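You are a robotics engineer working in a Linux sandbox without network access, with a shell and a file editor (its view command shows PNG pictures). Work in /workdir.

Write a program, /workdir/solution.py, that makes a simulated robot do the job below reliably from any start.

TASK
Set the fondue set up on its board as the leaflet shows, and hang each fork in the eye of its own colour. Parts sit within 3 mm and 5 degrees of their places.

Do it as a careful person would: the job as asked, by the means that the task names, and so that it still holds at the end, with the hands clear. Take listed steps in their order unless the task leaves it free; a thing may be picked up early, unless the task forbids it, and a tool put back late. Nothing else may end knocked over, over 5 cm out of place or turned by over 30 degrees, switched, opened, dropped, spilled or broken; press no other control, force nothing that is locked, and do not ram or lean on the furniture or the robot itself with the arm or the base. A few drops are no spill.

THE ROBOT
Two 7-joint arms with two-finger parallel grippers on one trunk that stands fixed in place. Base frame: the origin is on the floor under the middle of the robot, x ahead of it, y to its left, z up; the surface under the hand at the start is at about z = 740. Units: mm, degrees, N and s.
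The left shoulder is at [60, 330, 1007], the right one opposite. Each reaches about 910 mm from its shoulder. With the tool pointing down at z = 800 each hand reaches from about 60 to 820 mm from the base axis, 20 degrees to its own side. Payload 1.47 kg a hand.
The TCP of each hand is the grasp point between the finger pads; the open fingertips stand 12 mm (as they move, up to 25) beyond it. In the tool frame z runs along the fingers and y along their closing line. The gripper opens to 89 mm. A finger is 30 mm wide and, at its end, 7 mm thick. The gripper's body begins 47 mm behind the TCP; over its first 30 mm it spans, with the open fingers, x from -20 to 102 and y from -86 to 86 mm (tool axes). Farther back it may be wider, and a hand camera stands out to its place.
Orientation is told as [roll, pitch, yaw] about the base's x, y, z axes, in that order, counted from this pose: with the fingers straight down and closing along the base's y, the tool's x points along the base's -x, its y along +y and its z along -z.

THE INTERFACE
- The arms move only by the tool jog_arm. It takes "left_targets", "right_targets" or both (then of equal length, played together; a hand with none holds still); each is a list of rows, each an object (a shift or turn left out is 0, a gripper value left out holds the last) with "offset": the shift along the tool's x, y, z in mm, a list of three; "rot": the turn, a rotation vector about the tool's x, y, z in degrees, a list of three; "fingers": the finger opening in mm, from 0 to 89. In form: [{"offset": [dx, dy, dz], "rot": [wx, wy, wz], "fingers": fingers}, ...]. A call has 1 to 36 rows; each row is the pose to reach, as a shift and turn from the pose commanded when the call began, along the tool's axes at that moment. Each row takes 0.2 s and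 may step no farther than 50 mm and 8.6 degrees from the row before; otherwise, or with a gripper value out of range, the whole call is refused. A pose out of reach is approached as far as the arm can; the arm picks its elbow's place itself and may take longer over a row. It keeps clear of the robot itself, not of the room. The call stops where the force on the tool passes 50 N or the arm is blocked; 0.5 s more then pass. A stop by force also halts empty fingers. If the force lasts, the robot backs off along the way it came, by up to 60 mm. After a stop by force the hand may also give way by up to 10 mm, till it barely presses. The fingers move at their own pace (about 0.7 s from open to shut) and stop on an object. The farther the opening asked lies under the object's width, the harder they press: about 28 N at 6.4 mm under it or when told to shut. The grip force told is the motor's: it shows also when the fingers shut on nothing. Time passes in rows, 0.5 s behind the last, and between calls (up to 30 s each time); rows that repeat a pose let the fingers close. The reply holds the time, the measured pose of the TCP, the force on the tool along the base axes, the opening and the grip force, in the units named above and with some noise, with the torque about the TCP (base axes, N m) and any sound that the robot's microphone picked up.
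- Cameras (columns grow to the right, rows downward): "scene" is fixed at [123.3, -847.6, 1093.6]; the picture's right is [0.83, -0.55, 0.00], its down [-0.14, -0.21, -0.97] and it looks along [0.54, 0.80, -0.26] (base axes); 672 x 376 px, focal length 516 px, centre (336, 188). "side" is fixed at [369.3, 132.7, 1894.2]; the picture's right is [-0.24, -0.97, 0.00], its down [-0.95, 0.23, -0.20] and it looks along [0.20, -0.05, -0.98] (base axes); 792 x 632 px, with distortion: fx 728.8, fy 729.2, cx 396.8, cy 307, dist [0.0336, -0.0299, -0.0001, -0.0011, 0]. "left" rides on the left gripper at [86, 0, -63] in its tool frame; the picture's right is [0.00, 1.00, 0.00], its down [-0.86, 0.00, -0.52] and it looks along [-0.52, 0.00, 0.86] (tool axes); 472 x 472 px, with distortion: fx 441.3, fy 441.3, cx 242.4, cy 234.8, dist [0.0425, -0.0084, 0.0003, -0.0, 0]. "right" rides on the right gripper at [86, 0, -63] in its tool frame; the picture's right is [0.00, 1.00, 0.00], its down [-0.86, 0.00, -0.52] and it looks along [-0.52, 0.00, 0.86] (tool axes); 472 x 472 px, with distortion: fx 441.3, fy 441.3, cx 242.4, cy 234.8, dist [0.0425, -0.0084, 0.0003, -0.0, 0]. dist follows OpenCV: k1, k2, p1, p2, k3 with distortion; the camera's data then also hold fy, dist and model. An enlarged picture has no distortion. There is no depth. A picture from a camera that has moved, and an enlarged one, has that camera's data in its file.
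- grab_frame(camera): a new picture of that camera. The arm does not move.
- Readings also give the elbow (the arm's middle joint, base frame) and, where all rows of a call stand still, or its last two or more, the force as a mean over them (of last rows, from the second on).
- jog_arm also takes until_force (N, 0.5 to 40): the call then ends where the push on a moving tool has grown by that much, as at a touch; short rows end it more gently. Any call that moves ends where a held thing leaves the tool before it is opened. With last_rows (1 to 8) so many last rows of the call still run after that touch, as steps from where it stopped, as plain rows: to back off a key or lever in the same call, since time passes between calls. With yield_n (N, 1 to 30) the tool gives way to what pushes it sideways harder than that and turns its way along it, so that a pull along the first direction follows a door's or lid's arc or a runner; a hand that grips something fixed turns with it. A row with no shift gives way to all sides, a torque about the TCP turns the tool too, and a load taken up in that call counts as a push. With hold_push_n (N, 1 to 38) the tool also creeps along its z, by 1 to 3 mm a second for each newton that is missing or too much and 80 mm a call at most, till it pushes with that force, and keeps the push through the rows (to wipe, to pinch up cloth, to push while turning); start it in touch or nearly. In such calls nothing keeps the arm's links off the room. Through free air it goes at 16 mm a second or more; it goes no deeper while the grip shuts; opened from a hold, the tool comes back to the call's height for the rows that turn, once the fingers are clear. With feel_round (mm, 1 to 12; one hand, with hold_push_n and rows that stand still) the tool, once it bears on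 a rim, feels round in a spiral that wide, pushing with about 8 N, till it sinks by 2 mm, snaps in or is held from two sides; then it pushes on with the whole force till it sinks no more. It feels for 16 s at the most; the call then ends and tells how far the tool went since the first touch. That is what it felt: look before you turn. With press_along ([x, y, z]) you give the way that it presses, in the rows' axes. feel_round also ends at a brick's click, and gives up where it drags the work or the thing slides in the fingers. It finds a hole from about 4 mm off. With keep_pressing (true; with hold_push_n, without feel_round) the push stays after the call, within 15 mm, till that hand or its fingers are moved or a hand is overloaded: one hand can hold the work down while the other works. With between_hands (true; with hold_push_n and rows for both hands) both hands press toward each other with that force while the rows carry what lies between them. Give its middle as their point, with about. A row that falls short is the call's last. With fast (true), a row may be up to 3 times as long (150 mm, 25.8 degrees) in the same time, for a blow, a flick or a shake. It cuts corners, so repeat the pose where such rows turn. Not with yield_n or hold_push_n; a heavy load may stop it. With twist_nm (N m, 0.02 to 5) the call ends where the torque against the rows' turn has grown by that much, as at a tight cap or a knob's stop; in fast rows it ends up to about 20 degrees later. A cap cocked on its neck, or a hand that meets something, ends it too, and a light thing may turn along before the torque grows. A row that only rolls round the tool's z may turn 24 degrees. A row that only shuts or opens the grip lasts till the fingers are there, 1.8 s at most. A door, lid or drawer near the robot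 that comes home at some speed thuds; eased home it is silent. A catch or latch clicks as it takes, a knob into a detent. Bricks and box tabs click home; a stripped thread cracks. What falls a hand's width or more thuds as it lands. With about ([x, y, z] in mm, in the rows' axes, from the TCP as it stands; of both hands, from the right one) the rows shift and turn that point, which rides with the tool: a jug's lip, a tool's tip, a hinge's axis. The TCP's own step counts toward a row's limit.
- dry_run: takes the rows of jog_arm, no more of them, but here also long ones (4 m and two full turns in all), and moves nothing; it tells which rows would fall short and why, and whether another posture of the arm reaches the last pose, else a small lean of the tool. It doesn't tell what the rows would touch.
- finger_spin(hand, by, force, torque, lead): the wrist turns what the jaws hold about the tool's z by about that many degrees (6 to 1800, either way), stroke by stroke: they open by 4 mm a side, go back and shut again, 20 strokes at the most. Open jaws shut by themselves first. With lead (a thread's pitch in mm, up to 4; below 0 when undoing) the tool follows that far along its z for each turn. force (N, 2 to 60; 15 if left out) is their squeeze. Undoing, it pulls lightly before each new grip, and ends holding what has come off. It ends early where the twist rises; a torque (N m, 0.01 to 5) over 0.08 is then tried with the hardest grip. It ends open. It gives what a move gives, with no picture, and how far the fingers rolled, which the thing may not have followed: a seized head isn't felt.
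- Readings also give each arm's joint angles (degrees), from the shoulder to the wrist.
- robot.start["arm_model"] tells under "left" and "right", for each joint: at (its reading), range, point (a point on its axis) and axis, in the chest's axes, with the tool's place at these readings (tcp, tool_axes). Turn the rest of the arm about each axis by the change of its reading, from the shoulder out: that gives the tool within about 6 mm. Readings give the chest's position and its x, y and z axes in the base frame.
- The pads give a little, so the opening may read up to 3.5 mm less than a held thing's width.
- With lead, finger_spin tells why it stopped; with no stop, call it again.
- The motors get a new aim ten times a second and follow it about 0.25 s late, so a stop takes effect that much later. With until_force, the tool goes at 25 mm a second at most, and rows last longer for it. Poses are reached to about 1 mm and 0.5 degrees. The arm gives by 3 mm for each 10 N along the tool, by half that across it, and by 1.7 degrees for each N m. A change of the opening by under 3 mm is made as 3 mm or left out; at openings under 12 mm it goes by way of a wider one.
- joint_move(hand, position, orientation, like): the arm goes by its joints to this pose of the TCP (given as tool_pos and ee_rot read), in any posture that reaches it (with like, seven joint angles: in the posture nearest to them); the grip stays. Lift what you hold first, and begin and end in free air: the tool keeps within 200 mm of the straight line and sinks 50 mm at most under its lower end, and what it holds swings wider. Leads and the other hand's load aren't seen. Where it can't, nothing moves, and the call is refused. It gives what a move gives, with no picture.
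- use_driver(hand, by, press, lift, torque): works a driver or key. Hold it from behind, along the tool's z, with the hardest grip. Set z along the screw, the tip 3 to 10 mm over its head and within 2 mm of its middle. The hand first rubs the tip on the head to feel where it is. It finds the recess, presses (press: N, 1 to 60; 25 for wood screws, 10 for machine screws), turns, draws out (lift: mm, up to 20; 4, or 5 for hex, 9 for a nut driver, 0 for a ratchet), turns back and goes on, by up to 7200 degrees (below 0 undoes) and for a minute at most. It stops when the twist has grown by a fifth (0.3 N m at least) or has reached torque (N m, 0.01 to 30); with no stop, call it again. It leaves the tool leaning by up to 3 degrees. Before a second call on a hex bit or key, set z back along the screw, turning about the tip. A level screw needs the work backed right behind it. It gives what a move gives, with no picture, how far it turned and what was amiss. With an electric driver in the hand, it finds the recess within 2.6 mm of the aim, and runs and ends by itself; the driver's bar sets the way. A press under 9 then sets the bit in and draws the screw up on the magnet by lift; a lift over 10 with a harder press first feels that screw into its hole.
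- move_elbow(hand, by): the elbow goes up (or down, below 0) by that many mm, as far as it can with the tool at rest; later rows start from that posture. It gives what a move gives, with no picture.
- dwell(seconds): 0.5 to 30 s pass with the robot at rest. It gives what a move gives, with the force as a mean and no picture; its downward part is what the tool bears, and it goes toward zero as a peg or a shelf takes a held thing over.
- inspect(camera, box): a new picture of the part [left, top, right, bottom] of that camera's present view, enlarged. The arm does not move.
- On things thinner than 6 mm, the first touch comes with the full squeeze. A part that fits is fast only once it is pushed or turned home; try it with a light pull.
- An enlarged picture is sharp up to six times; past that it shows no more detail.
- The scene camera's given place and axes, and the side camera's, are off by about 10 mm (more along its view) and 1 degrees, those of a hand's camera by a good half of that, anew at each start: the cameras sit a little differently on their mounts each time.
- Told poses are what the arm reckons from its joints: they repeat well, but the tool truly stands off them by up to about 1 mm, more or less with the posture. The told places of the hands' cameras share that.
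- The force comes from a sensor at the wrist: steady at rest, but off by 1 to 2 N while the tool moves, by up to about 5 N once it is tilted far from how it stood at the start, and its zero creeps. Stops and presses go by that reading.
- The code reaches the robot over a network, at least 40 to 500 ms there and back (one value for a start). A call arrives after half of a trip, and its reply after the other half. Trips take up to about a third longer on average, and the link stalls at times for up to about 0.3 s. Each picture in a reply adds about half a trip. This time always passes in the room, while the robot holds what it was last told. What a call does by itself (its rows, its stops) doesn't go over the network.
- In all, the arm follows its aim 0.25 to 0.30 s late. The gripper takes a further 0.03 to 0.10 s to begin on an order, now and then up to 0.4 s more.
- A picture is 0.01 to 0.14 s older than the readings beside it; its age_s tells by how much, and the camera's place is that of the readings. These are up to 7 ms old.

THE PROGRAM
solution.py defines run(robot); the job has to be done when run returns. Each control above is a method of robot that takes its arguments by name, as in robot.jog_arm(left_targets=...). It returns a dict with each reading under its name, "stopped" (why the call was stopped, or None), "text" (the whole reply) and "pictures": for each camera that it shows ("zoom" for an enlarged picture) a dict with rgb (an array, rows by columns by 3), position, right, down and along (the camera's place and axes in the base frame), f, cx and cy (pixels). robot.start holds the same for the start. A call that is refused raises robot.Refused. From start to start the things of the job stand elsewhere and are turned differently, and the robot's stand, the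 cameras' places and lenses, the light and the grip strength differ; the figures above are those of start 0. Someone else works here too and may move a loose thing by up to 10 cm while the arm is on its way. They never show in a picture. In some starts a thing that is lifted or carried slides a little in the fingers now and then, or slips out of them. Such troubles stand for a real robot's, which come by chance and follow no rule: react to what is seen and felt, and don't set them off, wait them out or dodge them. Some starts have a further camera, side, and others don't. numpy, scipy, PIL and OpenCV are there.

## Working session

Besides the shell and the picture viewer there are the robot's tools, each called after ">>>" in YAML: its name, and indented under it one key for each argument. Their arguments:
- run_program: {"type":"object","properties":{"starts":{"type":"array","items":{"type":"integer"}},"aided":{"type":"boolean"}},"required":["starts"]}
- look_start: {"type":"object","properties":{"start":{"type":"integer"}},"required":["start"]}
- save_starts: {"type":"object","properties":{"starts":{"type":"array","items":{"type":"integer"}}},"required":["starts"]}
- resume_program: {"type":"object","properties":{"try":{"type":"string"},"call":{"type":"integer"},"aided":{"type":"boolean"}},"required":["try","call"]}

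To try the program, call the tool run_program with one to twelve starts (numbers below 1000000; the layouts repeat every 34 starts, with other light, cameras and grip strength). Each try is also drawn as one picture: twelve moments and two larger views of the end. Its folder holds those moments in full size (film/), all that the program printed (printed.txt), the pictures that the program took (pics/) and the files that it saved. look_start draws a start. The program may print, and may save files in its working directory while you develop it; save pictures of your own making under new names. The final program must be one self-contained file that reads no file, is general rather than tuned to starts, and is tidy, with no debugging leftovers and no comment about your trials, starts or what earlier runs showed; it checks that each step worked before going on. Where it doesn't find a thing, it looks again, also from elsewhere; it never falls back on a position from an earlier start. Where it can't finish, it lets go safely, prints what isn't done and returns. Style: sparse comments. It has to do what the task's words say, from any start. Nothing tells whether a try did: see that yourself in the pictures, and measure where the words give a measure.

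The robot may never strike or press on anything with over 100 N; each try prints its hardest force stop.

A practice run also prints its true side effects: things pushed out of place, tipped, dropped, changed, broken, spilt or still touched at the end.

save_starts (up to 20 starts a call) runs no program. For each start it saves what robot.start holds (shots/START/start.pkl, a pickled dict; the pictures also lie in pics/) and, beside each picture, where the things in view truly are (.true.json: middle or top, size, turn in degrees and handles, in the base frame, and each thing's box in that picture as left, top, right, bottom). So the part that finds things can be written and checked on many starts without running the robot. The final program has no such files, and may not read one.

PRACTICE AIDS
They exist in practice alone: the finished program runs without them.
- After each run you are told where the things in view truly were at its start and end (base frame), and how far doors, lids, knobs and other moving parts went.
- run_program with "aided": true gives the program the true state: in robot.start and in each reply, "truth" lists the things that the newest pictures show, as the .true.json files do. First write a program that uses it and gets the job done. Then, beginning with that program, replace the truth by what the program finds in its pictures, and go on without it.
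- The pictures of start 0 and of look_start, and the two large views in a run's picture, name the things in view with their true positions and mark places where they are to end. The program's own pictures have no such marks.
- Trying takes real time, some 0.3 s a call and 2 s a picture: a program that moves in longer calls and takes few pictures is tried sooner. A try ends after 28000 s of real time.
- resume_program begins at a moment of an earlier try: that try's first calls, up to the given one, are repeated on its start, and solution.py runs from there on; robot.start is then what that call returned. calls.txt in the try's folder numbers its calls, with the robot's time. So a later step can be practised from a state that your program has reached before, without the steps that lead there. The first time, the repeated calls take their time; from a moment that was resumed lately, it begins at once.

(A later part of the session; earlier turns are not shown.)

```bash
cd /workdir; ls; ls runs | tail -20; wc -l src/*.py dev/*.py; cat build.sh
```

```text
build.sh
dev
pics
runs
shots
solution.py
src
start0
008_start5
009_start30
010_start1
011_start2
011_start22
011_start3
011_start4
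011_start6
011_start8
012_start40
012_start43
013_start40
014_start44
014_start45
014_start46
014_start47
014_start48
014_start49
014_start50
014_start51
   113 src/a_base.py
   341 src/b_arm.py
   390 src/c_vision.py
    97 src/d_shapes.py
   112 src/e_things.py
   512 src/f_job.py
    15 dev/g0.py
    46 dev/g1.py
    35 dev/g2.py
    24 dev/g3.py
    73 dev/hook.py
    35 dev/kin0.py
    51 dev/kin1.py
    24 dev/leaf.py
    22 dev/lg.py
    13 dev/mont.py
    13 dev/showlog.py
    16 dev/t6.py
    39 dev/t7.py
    14 dev/t8.py
    14 dev/t9.py
    58 dev/v0.py
    11 dev/v1.py
    22 dev/v10.py
    16 dev/v11.py
    15 dev/v12.py
    46 dev/v13.py
     8 dev/v14.py
    15 dev/v15.py
    23 dev/v16.py
    13 dev/v17.py
    24 dev/v18.py
    11 dev/v19.py
     3 dev/v2.py
    18 dev/v3.py
     8 dev/v4.py
    18 dev/v5.py
    52 dev/v6.py
     5 dev/v7.py
    27 dev/v8.py
     7 dev/v9.py
    72 dev/vt.py
    26 dev/x1.py
    42 dev/x2.py
    51 dev/x3.py
    77 dev/x4.py
    22 dev/x5.py
   168 dev/x6.py
    50 dev/xbase.py
  2907 total
#!/bin/bash
cd /workdir; cat src/a_base.py src/b_arm.py src/c_vision.py src/d_shapes.py src/e_things.py src/f_job.py > solution.py
[ "$1" = dev ] && cat dev/hook.py >> solution.py
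python -c "import solution"
```

```bash
cd /workdir; cat src/a_base.py src/b_arm.py
```

```text
"""Sets up the fondue set on its board and hangs each fork in the eye of its colour.

Lengths are in mm and angles in degrees. Poses are 4 x 4 matrices in the base frame.
"""
import itertools
from contextlib import suppress
from dataclasses import dataclass, field, replace
from functools import cached_property

import cv2
import numpy as np
from scipy.optimize import least_squares
from scipy.spatial.transform import Rotation

TABLE = 740.0


class Setback(Exception):
    """A step did not work; it may be tried again."""


# ---------------------------------------------------------------- poses

def frame(position=(0, 0, 0), rotation=None):
    pose = np.eye(4)
    pose[:3, 3] = position
    if rotation is not None:
        pose[:3, :3] = rotation
    return pose


def shift(x=0.0, y=0.0, z=0.0):
    return frame((x, y, z))


def turn(axis, angle):
    c, s = np.cos(np.radians(angle)), np.sin(np.radians(angle))
    i, j = {"x": (1, 2), "y": (2, 0), "z": (0, 1)}[axis]
    pose = np.eye(4)
    pose[i, i], pose[i, j], pose[j, i], pose[j, j] = c, -s, s, c
    return pose


def nudge(six):
    return frame(six[:3], Rotation.from_rotvec(six[3:], degrees=True).as_matrix())


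def as_six(pose):
    return np.r_[pose[:3, 3], Rotation.from_matrix(pose[:3, :3]).as_rotvec(degrees=True)]


def standing(x, y, z, yaw=0.0):
    return shift(x, y, z) @ turn("z", yaw)


def pointing(bearing, tilt):
    """Fingers down, then tilted towards the bearing; the camera is on that side."""
    return turn("z", bearing) @ turn("y", -tilt) @ turn("x", 180)


def at_height(pose, z):
    return shift(z=z - pose[2, 3]) @ pose


def inverse(pose):
    return np.linalg.inv(pose)


def apply(pose, points):
    return np.asarray(points, float) @ np.swapaxes(pose[..., :3, :3], -1, -2) + pose[..., None, :3, 3]


def yaw_of(pose):
    return np.degrees(np.arctan2(pose[1, 0], pose[0, 0]))


def lean_of(pose):
    return np.degrees(np.arccos(np.clip(pose[2, 2], -1, 1)))


def wrap(angle, period=360.0):
    return (angle + period / 2) % period - period / 2


def length(vectors):
    return np.linalg.norm(vectors, axis=-1)


def unit(vectors):
    return vectors / (length(vectors)[..., None] + 1e-9)


def apart(a, b):
    six = as_six(inverse(a) @ b)
    return length(six[:3]), length(six[3:])


def offset(a, b):
    """Level distance between two poses."""
    return length(a[:2, 3] - b[:2, 3])


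def between(a, b, shares):
    """Poses on the straight way from a to b; both may be stacks of poses."""
    shares = np.asarray(shares, float)[:, None]
    spin = Rotation.from_matrix(np.swapaxes(a[..., :3, :3], -1, -2) @ b[..., :3, :3]).as_rotvec()
    spins = spin[..., None, :] * shares
    poses = np.zeros(spins.shape[:-1] + (4, 4))
    turns = Rotation.from_rotvec(spins.reshape(-1, 3)).as_matrix().reshape(spins.shape + (3,))
    poses[..., :3, :3] = a[..., None, :3, :3] @ turns
    poses[..., 3] = a[..., None, :, 3] + (b - a)[..., None, :, 3] * shares
    return poses


# ---------------------------------------------------------------- arms

FINGERS_DOWN = np.diag([-1.0, 1.0, -1.0])
AMPLE = 30.0  # a margin beyond this earns a plan nothing more
FINGER_BALLS = 12


def fingertip(opening):
    """How far the fingertips stand beyond the TCP."""
    return np.interp(opening, (0, 12, 30, 47, 60, 75, 89), (24.1, 24.8, 24.4, 23.1, 20.8, 17.1, 12.4))


def tool_balls(opening):
    """Balls (x, y, z, radius) that cover the gripper; the fingers' come first."""
    tip, half = fingertip(opening), opening / 2
    finger = ((11.5, 3.5, 4, 4), (8, 7, 21, 8), (6, 11, 42, 11))
    balls = [(i * x, j * (half + y), tip - z, r) for x, y, z, r in finger for i in (1, -1) for j in (1, -1)]
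    balls += [(0, j * (30 + 0.42 * opening), -62, 21) for j in (1, -1)]
    balls += [(0, 0, -68, 22), (0, 28, -105, 38), (0, -28, -105, 38), (-42, 0, -100, 30),
              (88, 0, -66, 22), (56, 0, -98, 16), (0, 0, -165, 48), (0, 0, -240, 52)]
    return np.array(balls)


def prism(pose, top, radius=0.0, half=(0.0, 0.0), lean=0.0):
    """An obstacle that rises from the table: a rounded rectangle, which may lean along its x."""
    return np.array([pose[0, 3], pose[1, 3], np.radians(yaw_of(pose)), *half, radius, top, lean])


def rod(a, b, radius, top):
    way = (b - a)[:2]
    return np.array([*(a + b)[:2] / 2, np.arctan2(way[1], way[0]), length(way) / 2, 0, radius, top, 0])


def room_gaps(centres, radii, obstacles):
    x, y, z = np.moveaxis(centres.astype(np.float32), -1, 0)
    gaps = np.full(x.shape, 500, np.float32)
    for cx, cy, yaw, half_x, half_y, radius, top, lean in np.float32(obstacles):
        c, s, dx, dy = np.cos(yaw), np.sin(yaw), x - cx, y - cy
        u = np.abs(c * dx + s * dy - lean * (np.minimum(z, top) - TABLE)) - half_x
        v = np.abs(c * dy - s * dx) - half_y
        side = np.hypot(np.maximum(u, 0), np.maximum(v, 0)) - radius
        gaps = np.minimum(gaps, np.hypot(np.maximum(side, 0), np.maximum(z - top, 0)))
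    return gaps - radii


def tool_gap(poses, opening, obstacles):
    """Clearance of the gripper. The fingers are meant to come near things, and so count less."""
    balls = tool_balls(opening)
    centres = apply(poses, balls[:, :3])
    gaps = room_gaps(centres, balls[:, 3], obstacles)
    body = np.minimum(gaps, centres[..., 2] - balls[:, 3] - TABLE)[..., FINGER_BALLS:]
    return np.minimum(4 * gaps[..., :FINGER_BALLS].min(-1), 1.5 * body.min(-1))


def segment_gaps(points, a, b):
    along = np.clip(((points - a) * (b - a)).sum(-1) / ((b - a) ** 2).sum(-1), 0, 1)
    return length(points - a - along[..., None] * (b - a))


class Chain:
    """The joints of one arm; every method takes a batch of postures (radians)."""

    def __init__(self, model, chest):
        self.zero = np.radians(model["at"])
        self.low, self.high = np.radians(model["range"]).T
        self.points = apply(chest, model["point"])
        self.axes = unit(np.array(model["axis"]) @ chest[:3, :3].T)
        self.tool = chest @ frame(model["tcp"], Rotation.from_matrix(np.transpose(model["tool_axes"])).as_matrix())
        self.skews = [np.cross(np.eye(3), axis) for axis in self.axes]

    def forward(self, q):
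        spin, move = np.tile(np.eye(3), (len(q), 1, 1)), np.zeros((len(q), 3))
        axes, joints = np.zeros((2, len(q), 7, 3))
        for i, skew in enumerate(self.skews):
            axes[:, i], joints[:, i] = spin @ self.axes[i], spin @ self.points[i] + move
            angle = (q[:, i] - self.zero[i])[:, None, None]
            spin = spin @ (np.eye(3) + np.sin(angle) * skew + (1 - np.cos(angle)) * (skew @ skew))
            move = joints[:, i] - spin @ self.points[i]
        poses = np.tile(np.eye(4), (len(q), 1, 1))
        poses[:, :3, :3], poses[:, :3, 3] = spin @ self.tool[:3, :3], spin @ self.tool[:3, 3] + move
        jacobians = np.concatenate([np.cross(axes, poses[:, None, :3, 3] - joints) / 1000, axes], 2)
        return poses, np.swapaxes(jacobians, 1, 2), joints

    def solve(self, q, goals, steps):
        """Least joint motion towards the goals, which is also how the arm follows rows."""
        for _ in range(steps):
            poses, jac, _ = self.forward(q)
            spins = goals[..., :3, :3] @ np.swapaxes(poses[:, :3, :3], 1, 2)
            error = np.c_[(goals[..., :3, 3] - poses[:, :3, 3]) / 1000, Rotation.from_matrix(spins).as_rotvec()]
            back = np.swapaxes(jac, 1, 2)
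            step = (back @ np.linalg.solve(jac @ back + 1e-5 * np.eye(6), error[..., None]))[..., 0]
            q = np.clip(q + step / np.maximum(1, np.abs(step).max(1, keepdims=True) / 0.5), self.low, self.high)
        return q, length(error) < 2e-3

    def limb_balls(self, joints):
        elbow, wrist = joints[:, 3:4], joints[:, 4:5]
        shares = np.array([0, 0.3, 0.55, 0.8, 1])[:, None]
        return elbow + (wrist - elbow) * shares, np.array([62, 70, 60, 45, 50.0])

    def own_gap(self, poses, joints, balls):
        """Clearance of the wrist, the gripper and its load from the rest of this arm."""
        limbs, radii = self.limb_balls(joints)
        centres = np.concatenate([apply(poses, balls[:, :3]), limbs[:, 3:]], 1)
        radii = np.r_[balls[:, 3], radii[3:]]
        shoulder = joints[:, :1]
        foot = segment_gaps(centres, shoulder - (0, 0, 300), shoulder) - radii - 68
        upper = segment_gaps(centres, shoulder, joints[:, 2:3]) - radii - 55
        fore = segment_gaps(centres, joints[:, 3:4], joints[:, 4:5]) - radii - 42
        fore = fore[:, :-2][:, balls[:, 2] > -150]
        return np.minimum(np.minimum(foot, upper).min(1), fore.min(1))

    def margin(self, q, opening, obstacles):
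        poses, jac, joints = self.forward(q)
        limits = np.degrees(np.minimum(q - self.low, self.high - q).min(1))
        ease = np.sqrt(np.abs(np.linalg.eigvalsh(jac @ np.swapaxes(jac, 1, 2))[:, 0]))
        limbs, radii = self.limb_balls(joints)
        room = room_gaps(limbs, radii, obstacles).min(1)
        above = (limbs[..., 2] - radii).min(1) - TABLE - 80
        own = self.own_gap(poses, joints, tool_balls(opening))
        return np.min([2.5 * limits, 450 * ease, room - 10, above, own], 0)


@dataclass
class Plan:
    hand: "Hand"
    choice: object
    posture: np.ndarray
    margin: float = 0.0
    score: float = 0.0


class Hand:
    """One arm with its gripper and camera."""

    def __init__(self, robot, readings, name):
        self.robot, self.readings, self.name = robot, readings, name
        self.side = 1 if name == "left" else -1
        chest = frame(readings["chest position"], np.transpose(readings["chest axes"]))
        self.chain = Chain(readings["arm_model"][name], chest)
        self.shoulder = self.chain.points[0]
        self.aim = self.pose
        self.opening = self.gap
        self.mount = np.eye(4)
        self.balance = np.ones(3, np.float32)
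        self.other = None
        self.brink = 0.0  # x of the table's front edge; loads stay beyond it

    @property
    def pose(self):
        spin = Rotation.from_euler("xyz", self.readings[f"{self.name}_ee_rot"], degrees=True).as_matrix()
        return frame(self.readings[f"{self.name}_tool_pos"], spin @ FINGERS_DOWN)

    @property
    def posture(self):
        return np.radians(self.readings[f"{self.name}_joint angles"])

    @property
    def gap(self):
        return self.readings[f"{self.name}_finger_gap"]

    @property
    def force(self):
        return np.array(self.readings[f"{self.name}_contact_force"])

    def bearing(self, pose):
        return np.degrees(np.arctan2(pose[1, 3] - self.shoulder[1], pose[0, 3] - self.shoulder[0]))

    def call(self, control, **arguments):
        try:
            reply = getattr(self.robot, control)(**arguments)
        except self.robot.Refused as refusal:
            raise Setback(f"{control} was refused: {refusal}") from None
        self.readings.update({key: value for key, value in reply.items() if key.startswith(("left_", "right_"))})
        return reply

    def follow(self, poses, **options):
        """Runs through the poses; gives why it stopped, or None."""
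        size = 36 if options else 22
        for first in range(0, len(poses), size):
            batch = poses[first:first + size]
            sixes = [as_six(inverse(self.aim) @ pose) for pose in batch]
            rows = [{"offset": six[:3].tolist(), "rot": six[3:].tolist()} for six in sixes]
            stopped = self.call("jog_arm", **{f"{self.name}_targets": rows}, **options)["stopped"]
            self.aim = batch[-1]
            if stopped:
                self.aim = self.pose
                return stopped
        return None

    def move(self, *goals, pace=40.0):
        """Straight moves through free air."""
        poses = [self.aim]
        for goal in goals:
            distance, angle = apart(poses[-1], goal)
            count = int(1.3 * max(distance / pace, angle / min(8, pace / 4))) + 1
            shares = np.arange(1, count + 1) / count
            poses += list(between(poses[-1], goal, shares - 0.045 * np.sin(2 * np.pi * shares)))
        stopped = self.follow(poses[1:] + [poses[-1]] * 2)
        distance, angle = apart(self.pose, goals[-1])
        if stopped or distance > 6 or angle > 3:
            self.aim = self.pose
            raise Setback(stopped or f"the {self.name} hand fell short by {distance:.0f} mm and {angle:.0f} degrees")
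        self.aim = between(self.aim, self.pose, [0.3])[0]

    def feel(self, goal, force, pace=2.0):
        """A slow straight move that ends at a touch; tells whether it touched."""
        distance, angle = apart(self.aim, goal)
        count = int(max(distance / pace, angle / 2)) + 1
        poses = list(between(self.aim, goal, np.arange(1, count + 1) / count))
        return self.follow(poses + [goal] * 2, until_force=force) is not None

    def look(self, box=None):
        if box is None:
            return View(self.call("grab_frame", camera=self.name)["pictures"][self.name], self)
        return View(self.call("inspect", camera=self.name, box=box)["pictures"]["zoom"], self)

    def fingers(self, opening):
        self.opening = float(np.clip(opening, 0, 89))
        self.call("jog_arm", **{f"{self.name}_targets": [{"fingers": self.opening}]})

    def seeds(self, goals):
        """Postures from which to search for each goal: the elbow swung both ways, the wrist both ways."""
        bearings = np.arctan2(goals[:, 1, 3] - self.shoulder[1], goals[:, 0, 3] - self.shoulder[0])
        rolls = bearings - np.arctan2(goals[:, 1, 0], goals[:, 0, 0])
        shapes = [(-0.9 * swing, -0.2, swing, 1.9, flip, 1.1 if flip == 0 else -0.8, flip)
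                  for swing in (0, 0.6, -0.6, 1.3, -1.3) for flip in (0, 2.6, -2.6)]
        q = np.tile(shapes, (len(goals), 1, 1))
        q[..., 0] += bearings[:, None]
        q[..., 6] = wrap(q[..., 6] + rolls[:, None], 2 * np.pi)
        return np.concatenate([np.clip(q, self.chain.low, self.chain.high),
                               np.tile(self.posture, (len(goals), 1, 1))], 1)

    def rate(self, paths, opening, obstacles):
        """For each path of poses: the best posture to begin with, and the least margin along it."""
        seeds = self.seeds(paths[:, 0])
        owner = np.repeat(np.arange(len(paths)), seeds.shape[1])
        first, reached = self.chain.solve(seeds.reshape(-1, 7), paths[owner, 0], 16)
        q, margins = first.copy(), np.where(reached, AMPLE, -1.0)
        for step in range(paths.shape[1]):
            live = margins > 0
            if not live.any():
                break
            q[live], reached = self.chain.solve(q[live], paths[owner[live], step], 4)
            margins[live] = np.minimum(margins[live], np.where(reached, self.chain.margin(q[live], opening, obstacles), -1))
        detour = length(first - self.posture) + 2 * np.abs(first[:, 2]) + np.abs(first[:, 4])
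        best = (margins - 0.8 * detour).reshape(len(paths), -1).argmax(1) + np.arange(len(paths)) * seeds.shape[1]
        return first[best], margins[best], 0.8 * detour[best]

    def way_gap(self, q, load, obstacles):
        poses, _, joints = self.chain.forward(q)
        balls = np.vstack([tool_balls(max(self.opening, self.gap)), load])
        limbs, radii = self.chain.limb_balls(joints)
        centres, radii = np.concatenate([apply(poses, balls[:, :3]), limbs], 1), np.r_[balls[:, 3], radii]
        room = np.minimum(room_gaps(centres, radii, obstacles), centres[..., 2] - radii - TABLE - 60)
        headroom = np.maximum(1330 - centres[..., 2], 620 - centres[..., 0]) + 60 - radii
        other = (length(centres[:, :, None] - self.other.balls()[:, :3]) - self.other.balls()[:, 3]).min(2) - radii
        over = apply(poses, load[:, :3])[..., 0].min(1, initial=1000) - self.brink
        return np.min([*np.min([room, headroom, other], 2), over, self.chain.own_gap(poses, joints, balls) + 20], 0)

    def balls(self):
        poses, _, joints = self.chain.forward(self.posture[None])
        tool, (limbs, radii) = tool_balls(89)[FINGER_BALLS - 4:], self.chain.limb_balls(joints)
        return np.vstack([np.c_[apply(poses[0], tool[:, :3]), tool[:, 3]], np.c_[limbs[0], radii],
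                          np.r_[self.shoulder, 80], np.r_[joints[0, :3:2].mean(0), 70]])

    def travel(self, goal, obstacles, load=np.zeros((0, 4))):
        """Goes to a posture by the joints, round the obstacles."""
        start, shares = self.posture, np.linspace(0, 1, 13)[:, None]
        wanted = min(40, self.way_gap(np.array([start, goal]), load, obstacles).min() - 4)
        random = np.random.default_rng(0)
        routes = []
        for spread in (0, 0.25, 0.5, 0.8):
            vias = (start + goal) / 2 + spread * random.normal(size=(90 if spread else 1, 7))
            vias = np.clip(vias, self.chain.low + 0.1, self.chain.high - 0.1)[:, None]
            ways = np.concatenate([start + (vias - start) * shares, vias + (goal - vias) * shares[1:]], 1)
            gaps = self.way_gap(ways.reshape(-1, 7), load, obstacles).reshape(len(ways), -1).min(1)
            lengths = length(np.diff(ways, axis=1)).sum(1)
            routes += [(min(gap, wanted), -far, way) for gap, far, way in zip(gaps, lengths, ways)]
            gap, _, way = max(routes, key=lambda route: route[:2])
            if gap >= wanted:
                break
        if gap < min(15, wanted):
            raise Setback(f"the {self.name} arm has no free way")
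        self.hop(way)

    def hop(self, way):
        poses = self.chain.forward(way)[0]
        line = np.linspace(0, 1, len(way))[:, None]
        straight = np.abs(way - way[0] - (way[-1] - way[0]) * line).max() < 0.03
        bulge = segment_gaps(poses[:, :3, 3], poses[0, :3, 3], poses[-1, :3, 3] + 0.01).max()
        sag = min(poses[0, 2, 3], poses[-1, 2, 3]) - poses[:, 2, 3].min()
        if len(way) < 3 or (straight and bulge < 90 and sag < 25):
            angles = Rotation.from_matrix(poses[-1, :3, :3] @ FINGERS_DOWN).as_euler("xyz", degrees=True)
            try:
                stopped = self.call("joint_move", hand=self.name, position=poses[-1, :3, 3].tolist(),
                                    orientation=angles.tolist(), like=np.degrees(way[-1]).tolist())["stopped"]
            except Setback:
                if len(way) < 3:
                    raise
            else:
                self.aim = self.pose if stopped else poses[-1]
                if stopped:
                    raise Setback(stopped)
                return
        self.hop(way[:len(way) // 2 + 1])
        self.hop(way[len(way) // 2:])


def worth(margin):
    return np.minimum(margin, AMPLE) - 2 * np.maximum(0, 10 - margin)


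def choose(options, steps, opening, obstacles):
    """The best plan among options (cost, hand, choice, key poses); None if none will do."""
    best = None
    for hand in dict.fromkeys(option[1] for option in options):
        own = [option for option in options if option[1] is hand]
        keys = np.array([option[3] for option in own])
        stretch = length(apply(keys, [(0, 0, -247)])[..., 0, :] - hand.shoulder).max(1)
        near = np.flatnonzero(stretch < 712)
        if not len(near):
            continue
        keys = keys[near]
        legs = [between(keys[:, i], keys[:, i + 1], np.arange(1, n + 1) / n) for i, n in enumerate(steps)]
        paths = np.concatenate([keys[:, :1]] + legs, 1)
        gaps = tool_gap(paths, opening, obstacles).min(1)
        costs = np.array([own[i][0] for i in near])
        hopes = worth(gaps) + worth((716 - stretch[near]) * 1.2) - costs
        order = [i for i in np.argsort(-hopes, kind="stable") if gaps[i] > 2]
        for first in range(0, min(len(order), 320), 40):
            batch = order[first:first + 40]
            if best and best.score + 6 >= hopes[batch[0]]:
                break
            postures, margins, detours = hand.rate(paths[batch], opening, obstacles)
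            for i, posture, margin, detour in zip(batch, postures, margins, detours):
                score = worth(gaps[i]) + worth(margin) - costs[i] - detour
                if margin > 2 and (best is None or score > best.score):
                    best = Plan(hand, own[near[i]][2], posture, min(margin, gaps[i]), score)
    return best
```

```bash
cd /workdir; cat src/c_vision.py
```

```text
# ---------------------------------------------------------------- vision

CAMERA = shift(86, 0, -63) @ turn("y", -31.11) @ turn("z", 90)


def ramp(values, zero, one):
    return np.clip((values - zero) / (one - zero), 0, 1)


def sample(image, pixels, mode=cv2.INTER_LINEAR):
    flat = np.float32(pixels).reshape(-1, 2)
    padded = np.resize(flat, (-(-len(flat) // 512) * 512 or 512, 2)).reshape(-1, 512, 2)
    values = cv2.remap(image, padded, None, mode, borderMode=cv2.BORDER_REPLICATE)
    return values.reshape(-1, *image.shape[2:])[:len(flat)].reshape(*pixels.shape[:-1], *image.shape[2:])


def circle(radius, z, count, x=0.0, y=0.0):
    angles = 2 * np.pi * (np.arange(count) + 0.5) / count
    return np.c_[x + radius * np.cos(angles), y + radius * np.sin(angles), np.full(count, z)]


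def segment(a, b, count):
    return np.array(a) + np.subtract(b, a) * ((np.arange(count) + 0.5) / count)[:, None]


@dataclass
class Shape:
    """What a thing looks like, in its own frame."""

    rims: list = field(default_factory=list)  # (radius, z, x, y) of circles about z
    lines: list = field(default_factory=list)  # (from, to)
    tubes: list = field(default_factory=list)  # (inner, outer, low, high, x, y) of solids that hide things
    walls: list = field(default_factory=list)  # (radius, low, high, x, y) of round walls seen in profile
    paint: list = field(default_factory=list)  # (colour, points); the first patch is centred, and leads a search
    reach: float = 0.0  # how far out the features lie that show its turn; 0 if it is round
    period: float = 360.0

    def joined(self, other, pose):
        """The edges of this shape with those of another that stands upright at the pose."""
        def at(middle):
            return apply(pose, [(*(middle or (0, 0)), 0)])[0, :2]

        up = pose[2, 3]
        return Shape(
            self.rims + [(radius, z + up, *at(middle)) for radius, z, *middle in other.rims],
            self.lines + [apply(pose, line) for line in other.lines],
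            self.tubes + [(a, b, low + up, high + up, *at(middle)) for a, b, low, high, *middle in other.tubes],
            self.walls + [(radius, low + up, high + up, *at(middle)) for radius, low, high, *middle in other.walls],
            reach=self.reach)

    def hides(self, points, eye):
        hidden = np.zeros(len(points), bool)
        rays = eye - points
        rise = np.where(np.abs(rays[:, 2]) < 1e-6, 1e-6, rays[:, 2])
        for inner, outer, low, high, *middle in self.tubes:
            ends = np.clip((np.array([[low + 0.3], [high - 0.3]]) - points[:, 2]) / rise, 0, 1)
            near, far = ends.min(0), ends.max(0)
            start, step = points[:, :2] - (middle or (0, 0)), rays[:, :2]
            closest = np.clip(-(start * step).sum(1) / ((step ** 2).sum(1) + 1e-9), near, far)
            radii = [length(start + step * share[:, None]) for share in (closest, near, far)]
            hidden |= (far > near) & (radii[0] < outer - 0.15) & (np.maximum(radii[1], radii[2]) > inner + 0.15)
        return hidden

    def outline(self, eye, spacing):
        """Points on the edges that are seen from the eye, and the edges' directions there."""
        lines, points, tangents = list(self.lines), [], []
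        for radius, z, *middle in self.rims:
            count = int(np.clip(2 * np.pi * radius / spacing, 12, 120))
            points.append(circle(radius, z, count, *middle))
            tangents.append(np.cross((0, 0, 1), circle(1, 0, count)))
        for radius, low, high, *middle in self.walls:
            towards = eye[:2] - (middle or (0, 0))
            if length(towards) > radius * 1.2:
                for side in (1, -1):
                    angle = np.arctan2(towards[1], towards[0]) + side * np.arccos(radius / length(towards))
                    x, y = np.add(middle or (0, 0), (radius * np.cos(angle), radius * np.sin(angle)))
                    lines.append(((x, y, low), (x, y, high)))
        for a, b in lines:
            way = np.subtract(b, a)
            seen = length(np.cross(way, unit(eye - a)))
            points.append(segment(a, b, int(np.clip(seen / spacing, 1, 30))))
            tangents.append(np.tile(unit(way), (len(points[-1]), 1)))
        points, tangents = np.vstack(points), np.vstack(tangents)
        visible = ~self.hides(points, eye)
        return points[visible], tangents[visible]


class View:
    """One picture of a hand's camera."""

    def __init__(self, picture, hand):
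        axes = Rotation.from_matrix(np.transpose([picture[key] for key in ("right", "down", "along")]))
        self.hand, self.gap = hand, hand.gap
        self.tool = frame(hand.pose[:3, 3], axes.as_matrix() @ CAMERA[:3, :3].T)
        self.focus, self.centre = picture["f"], np.float32([picture["cx"], picture["cy"]]) - 0.5
        self.distortion = picture.get("dist", (0, 0))[:2]
        self.rgb = np.float32(picture["rgb"]) / 255
        self.size = np.float32(self.rgb.shape[1::-1])
        self.lab = cv2.GaussianBlur(cv2.cvtColor(self.rgb, cv2.COLOR_RGB2Lab), (0, 0), 0.8)
        self.maps = {}

    @property
    def camera(self):
        return self.tool @ CAMERA @ self.hand.mount

    def pixels(self, points):
        """Pixels of points in the camera's frame."""
        flat = points[..., :2] / np.maximum(points[..., 2:], 1)
        square = np.minimum(flat[..., :1] ** 2 + flat[..., 1:] ** 2, 1)
        return flat * (self.focus * (1 + square * (self.distortion[0] + self.distortion[1] * square))) + self.centre

    def project(self, points):
        return self.pixels(apply(inverse(self.camera), points))

    def ground(self, pixels, z):
        rays = np.c_[(pixels - self.centre) / self.focus, np.ones(len(pixels))] @ self.camera[:3, :3].T
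        return self.camera[:3, 3] + rays * (z - self.camera[2, 3]) / np.minimum(rays[:, 2:], -0.4)

    def grain(self, pose):
        """Millimetres to a pixel at this pose."""
        return length(pose[:3, 3] - self.camera[:3, 3]) / self.focus

    @property
    def finger_depth(self):
        key = self.hand.mount.tobytes()
        if key not in self.maps:
            self.maps[key] = self.cast_fingers(CAMERA @ self.hand.mount)
        return self.maps[key]

    def cast_fingers(self, mount):
        grid = np.stack(np.meshgrid(*[np.arange(0, n, 2.0) for n in self.size]), -1)
        rays = np.dstack([(grid - self.centre) / self.focus, np.ones(grid.shape[:2])]) @ mount[:3, :3].T
        tip, half, depth = fingertip(self.gap), self.gap / 2, np.full(grid.shape[:2], 1e4, np.float32)
        for side, (thick, end) in itertools.product((1, -1), ((9, tip + 1), (15, tip - 12), (30, tip - 36))):
            corners = np.array([(-16, side * (half - 0.3), -50), (16.5, side * (half + thick), end)])
            hits = (corners[:, None, None] - mount[:3, 3]) / (rays + 1e-9)
            enter, leave = hits.min(0).max(-1), hits.max(0).min(-1)
            depth = np.where((enter < leave) & (enter < depth), np.float32(enter), depth)
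        return cv2.erode(depth, np.ones((3, 3)))

    def shows(self, points, pixels):
        inside = (np.minimum(pixels, self.size - 1 - pixels).min(-1) > 3) & (points[..., 2] > 20)
        return inside & (points[..., 2] < sample(self.finger_depth, pixels / 2, cv2.INTER_NEAREST) + 1)

    @cached_property
    def colours(self):
        rgb = cv2.GaussianBlur(self.rgb, (0, 0), 1) * self.hand.balance
        hue, purity, value = cv2.split(cv2.cvtColor(rgb, cv2.COLOR_RGB2HSV))
        value = value / np.percentile(value[:len(value) * 3 // 5], 60)

        def tint(middle, width, least, most=1.0):
            near = ramp(np.abs(wrap(hue - middle)), 1.4 * width, 0.8 * width) * ramp(value, 0.15, 0.3)
            return near * ramp(purity, least - 0.12, least + 0.05) * ramp(purity, most + 0.13, most)

        maps = {"red": tint(3, 12, 0.52), "yellow": tint(54, 10, 0.68), "green": tint(118, 24, 0.45),
                "blue": tint(216, 24, 0.3), "purple": tint(290, 35, 0.28), "wood": tint(28, 20, 0.33),
                "pale": tint(52, 15, 0.26, 0.55) * ramp(value, 0.5, 0.8), "table": tint(102, 32, 0.16, 0.4),
                "paper": ramp(purity, 0.3, 0.18) * ramp(value, 0.7, 0.95), "dark": ramp(value, 0.62, 0.42),
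                "white": ramp(purity, 0.23, 0.16) * ramp(value, 0.85, 1.15)}
        maps["paper"] *= 1 - maps["table"]
        maps.update({f"not {name}": 1 - values for name, values in maps.items()})
        return {name: np.float32(values) for name, values in maps.items()}

    def edge_field(self, blur):
        """Edge directions as doubled angles, weighed by contrast."""
        if blur not in self.maps:
            if blur:
                self.maps[blur] = cv2.GaussianBlur(self.edge_field(0), (0, 0), blur) * float(np.hypot(1, blur / 1.8))
            else:
                gx, gy = (cv2.Sobel(self.lab, -1, i, 1 - i, scale=1 / 8) for i in (1, 0))
                power = (gx * gx + gy * gy).sum(-1, keepdims=True) + 2.0 ** 2
                self.maps[0] = np.dstack([(gx * gx - gy * gy).sum(-1), 2 * (gx * gy).sum(-1)]) / power
        return self.maps[blur]

    def outline(self, shape, pose, others=(), spacing=4.0):
        """The shape's edge points that this picture shows, in the shape's frame."""
        eye = self.camera[None, :3, 3]
        points, tangents = shape.outline(apply(inverse(pose), eye)[0], spacing * self.grain(pose))
        seen = apply(inverse(self.camera) @ pose, points)
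        keep = self.shows(seen, self.pixels(seen))
        for other, place in others:
            keep &= ~other.hides(apply(inverse(place) @ pose, points), apply(inverse(place), eye)[0])
        return points[keep], tangents[keep], keep.mean()

    def normals(self, relative, points, tangents):
        seen = apply(relative, points)
        pixels = self.pixels(seen)
        along = unit(self.pixels(seen + 0.2 * tangents @ np.swapaxes(relative[..., :3, :3], -1, -2)) - pixels)
        return seen, pixels, along[..., ::-1] * np.float32((-1, 1))

    def edge_score(self, poses, points, tangents, step=0.0):
        """For each pose: how well the points lie on edges of their own direction, within about the step."""
        if not len(points):
            return np.zeros(len(poses))
        seen, pixels, normal = self.normals(np.float32(inverse(self.camera) @ poses), points, tangents)
        values = sample(self.edge_field(round(0.5 * step / self.grain(poses[len(poses) // 2]))), pixels)
        x, y = normal[..., 0], normal[..., 1]
        shown = self.shows(seen, pixels)
        agree = np.minimum(values[..., 0] * (x * x - y * y) + values[..., 1] * 2 * x * y, 1)
        return (agree * shown).sum(-1) / np.maximum(shown.sum(-1), 0.7 * len(points))

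    def paint_scores(self, poses, paint):
        """For each pose and patch of paint: how many of its points have the colour, and how many are shown."""
        relative, hits, counts = np.float32(inverse(self.camera) @ poses), [], []
        for colour, points in paint:
            seen = np.float32(apply(relative, points))
            pixels = self.pixels(seen)
            shown = self.shows(seen, pixels)
            hits.append((sample(self.colours[colour], pixels) * shown).mean(-1))
            counts.append(shown.mean(-1))
        return np.array(hits), np.array(counts)

    def edge_points(self, relative, points, tangents, window):
        """Where the nearest strong edges cross the points' normals: pixels, normals and weights."""
        _, pixels, normal = self.normals(relative, points, tangents)
        steps = np.arange(-window - 1, window + 1.01, 0.5)
        profiles = sample(self.lab, pixels[:, None] + normal[:, None] * steps[:, None], cv2.INTER_CUBIC)
        slope, steps = length(profiles[:, 2:] - profiles[:, :-2]), steps[2:-2]
        before, here, after = slope[:, :-2], slope[:, 1:-1], slope[:, 2:]
        merit = np.sqrt(here) * ((here >= after) & (here > before)) * np.exp(-(steps / window) ** 2 * 1.5)
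        pick = np.arange(len(points)), merit.argmax(1)
        bend = np.minimum(before[pick] - 2 * here[pick] + after[pick], -1e-6)
        moves = steps[pick[1]] + np.clip(0.25 * (before[pick] - after[pick]) / bend, -0.5, 0.5)
        return pixels + normal * moves[:, None], normal, (merit[pick] > 0) * ramp(here[pick], 1, 6)


def paint_score(views, poses, shape):
    hits, counts = np.sum([view.paint_scores(poses, shape.paint) for view in views], 0)
    return (hits / np.maximum(counts, 0.6)).mean(0)


def adjust(views, shape, arrange, spread, others=(), windows=(4, 2.5, 1.5)):
    """Fits numbers to the edges. arrange(numbers) gives the shape's pose and a correction of the camera."""
    numbers, spread = np.zeros(len(spread)), np.maximum(spread, 1e-4)
    for window in windows:
        pose, correction = arrange(numbers)
        matches = []
        for view in views:
            points, tangents, _ = view.outline(shape, pose, others)
            if len(points):
                relative = inverse(view.camera @ correction) @ pose
                matches.append((view, points, *view.edge_points(relative, points, tangents, window)))
        if not matches:
            break

        def misses(trial):
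            pose, correction = arrange(trial)
            return np.concatenate([((view.pixels(apply(inverse(view.camera @ correction) @ pose, points)) - goal)
                                    * normal).sum(1) for view, points, goal, normal, _ in matches])

        weights = np.concatenate([match[-1] for match in matches])
        for _ in range(4):
            miss = misses(numbers)
            slopes = np.transpose([misses(numbers + 0.01 * axis) - miss for axis in np.eye(len(spread))]) / 0.01
            trust = 0.2 * weights / (1 + (miss / (0.3 * window)) ** 2)
            normal_matrix = slopes.T @ (slopes * trust[:, None]) + np.diag(spread ** -2.0)
            numbers = numbers - np.linalg.solve(normal_matrix, slopes.T @ (trust * miss) + numbers / spread ** 2)
    return numbers


@dataclass
class Sighting:
    pose: np.ndarray
    edges: float
    paint: float
    share: float

    @property
    def quality(self):
        return (self.edges + self.paint) / 2 * min(1, 0.4 + self.share)


def swings(pivot, pose, sixes):
    """The pose moved by each of the sixes, in the pivot's frame."""
    moves = np.tile(np.eye(4), (len(sixes), 1, 1))
    moves[:, :3, :3], moves[:, :3, 3] = Rotation.from_rotvec(sixes[:, 3:], degrees=True).as_matrix(), sixes[:, :3]
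    return pivot @ moves @ inverse(pivot) @ pose


def judge(view, shape, pose, others=()):
    points, tangents, share = view.outline(shape, pose, others)
    edges = view.edge_score(pose[None], points, tangents)[0]
    if not shape.paint:
        return Sighting(pose, edges, 1.0, share)
    hits, counts = view.paint_scores(pose[None], shape.paint)
    return Sighting(pose, edges, hits.sum() / max(counts.sum(), 0.5), share)


def track(view, shape, pose, span, spread, pivot=None, others=(), lever=None):
    """The best pose within the span of the given one, fitted as freely as the spread allows."""
    pivot = shift(*pose[:3, 3]) if pivot is None else pivot
    span = np.array(span, float)
    scale = np.r_[1, 1, 1, np.full(3, np.radians(1) * (lever or shape.reach or 1))]
    step = max(1.2 * view.grain(pose), (np.prod((2 * span * scale)[span > 0]) / 2500) ** (1 / max(1, (span > 0).sum())))
    while span.any():
        points, tangents, _ = view.outline(shape, pose, others)
        thin = max(1, len(points) // 90)
        counts = np.ceil(span * scale / step).astype(int)
        sixes = np.array(list(itertools.product(*[np.linspace(-s, s, 2 * n + 1) for s, n in zip(span, counts)])))
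        poses = swings(pivot, pose, sixes)
        scores = view.edge_score(poses, points[::thin], tangents[::thin], step)
        if shape.paint:
            scores = scores + 0.5 * paint_score([view], poses, shape)
        pose = poses[(scores - 0.03 * length(sixes / np.maximum(span, 1e-6))).argmax()]
        span, step = (span > 0) * 1.5 * step / scale * (step > 2.5 * view.grain(pose)), step / 3
    numbers = adjust([view], shape, lambda six: (swings(pivot, pose, six[None])[0], np.eye(4)), spread, others)
    return judge(view, shape, swings(pivot, pose, numbers[None])[0], others)


def level(shape, distance, angle, rise=0.0):
    return np.array([distance, distance, rise, 0, 0, angle if shape.reach else 0])


def search(view, shape, rest, count, taken=()):
    """Sightings of the shape anywhere outside the taken prisms; rest is how it would lie at x = y = 0."""
    height = apply(rest, shape.paint[0][1])[:, 2].mean()
    corners = view.ground(np.array([(0, 0), (0, 1), (1, 0), (1, 1)]) * view.size, height)[:, :2]
    low, high = corners.min(0), corners.max(0)
    step = max(2.0, np.sqrt(np.prod(high - low)) / 170)
    grid = np.stack(np.meshgrid(*[np.arange(a, b, step) for a, b in zip(low, high)]), -1).reshape(-1, 2)
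    grid = grid[room_gaps(np.c_[grid, np.full(len(grid), rest[2, 3] + 5)], 0, taken) > 3]
    places = np.tile(np.eye(4), (len(grid), 1, 1))
    places[:, :2, 3] = grid
    places = places[view.paint_scores(places @ rest, shape.paint[:1])[0][0] > 0.3]
    if not len(places):
        return []
    turns = np.array([turn("z", yaw) @ rest for yaw in np.arange(0, shape.period if shape.reach else 1, 12)])
    poses = (places[:, None] @ turns).reshape(-1, 4, 4)
    scores = np.concatenate([paint_score([view], poses[i:i + 8000], shape) for i in range(0, len(poses), 8000)])
    best = np.argsort(-scores)[:4000]
    points, tangents = shape.outline(apply(inverse(rest), [(0, 0, TABLE + 2000)])[0], 3.0)
    thin = max(1, len(points) // 60)
    poses = poses[best]
    scores = scores[best] + 0.7 * view.edge_score(poses, points[::thin], tangents[::thin], step)
    sightings = []
    while len(sightings) < count and scores.max() > 0.5:
        pose = poses[scores.argmax()]
        sightings.append(track(view, shape, pose, level(shape, 6, 8), level(shape, 5, 5)))
        alike = np.abs(poses[:, :3, :3] - pose[:3, :3]).max((1, 2)) < 0.7
        scores[(length(poses[:, :2, 3] - pose[:2, 3]) < 18) & alike] = 0
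    return sightings


def agreement(views, shape, pose):
    """How well all the pictures together bear out the shape at this pose."""
    outlines = [(view, *view.outline(shape, pose)) for view in views]
    shown = [(view.edge_score(pose[None], points, tangents, 3)[0], len(points), share)
             for view, points, tangents, share in outlines if share > 0.3]
    if not shown:
        return 0.0
    edges, weights, shares = np.transpose(shown)
    paint = paint_score(views, pose[None], shape)[0]
    return Sighting(pose, np.average(edges, weights=weights), paint, shares.sum()).quality


def best_painted(views, shape, poses):
    scores = np.concatenate([paint_score(views, poses[i:i + 8000], shape) for i in range(0, len(poses), 8000)])
    return poses[scores.argmax()], scores.max()


def viewpoint(target, attitude, distance):
    """The pose of a tool with this attitude that has the target in plain view of its camera."""
    return frame(target, attitude[:3, :3]) @ frame(-apply(CAMERA, [(0, -0.1 * distance, distance)])[0])


def white_balance(view):
    """Gains that give the table, which fills most of the view, its usual green."""
    middle = np.median(view.rgb[:280].reshape(-1, 3), 0)
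    return np.float32(np.clip(np.array([0.86, 1, 0.72]) * middle[1] / middle, 0.8, 1.25))


def calibrate(views, shape, poses, guess):
    """The correction of the camera's mount and the shape's pose that agree with all views; also the misfit."""
    spread = np.array([8, 8, 8, 0.8, 0.8, 0.8, 20, 20, 3])
    points = [view.outline(shape, pose, spacing=12)[0] for view, pose in zip(views, poses)]
    goals = [view.project(apply(pose, own)) for view, pose, own in zip(views, poses, points)]

    def arrange(numbers):
        return guess @ standing(numbers[6], numbers[7], 0, numbers[8]), nudge(numbers[:6])

    def misses(numbers):
        pose, correction = arrange(numbers)
        return np.concatenate([view.pixels(apply(inverse(view.camera @ correction) @ pose, own)) - goal
                               for view, own, goal in zip(views, points, goals)]).ravel()

    rough = least_squares(lambda x: np.r_[0.1 * misses(x), x / spread], np.zeros(9), diff_step=1e-3).x
    fine = adjust(views, shape, lambda x: arrange(rough + x), spread, windows=(4, 3, 2, 1.5, 1.5))
    return (*arrange(rough + fine), np.sqrt(np.mean(misses(rough) ** 2)))
```

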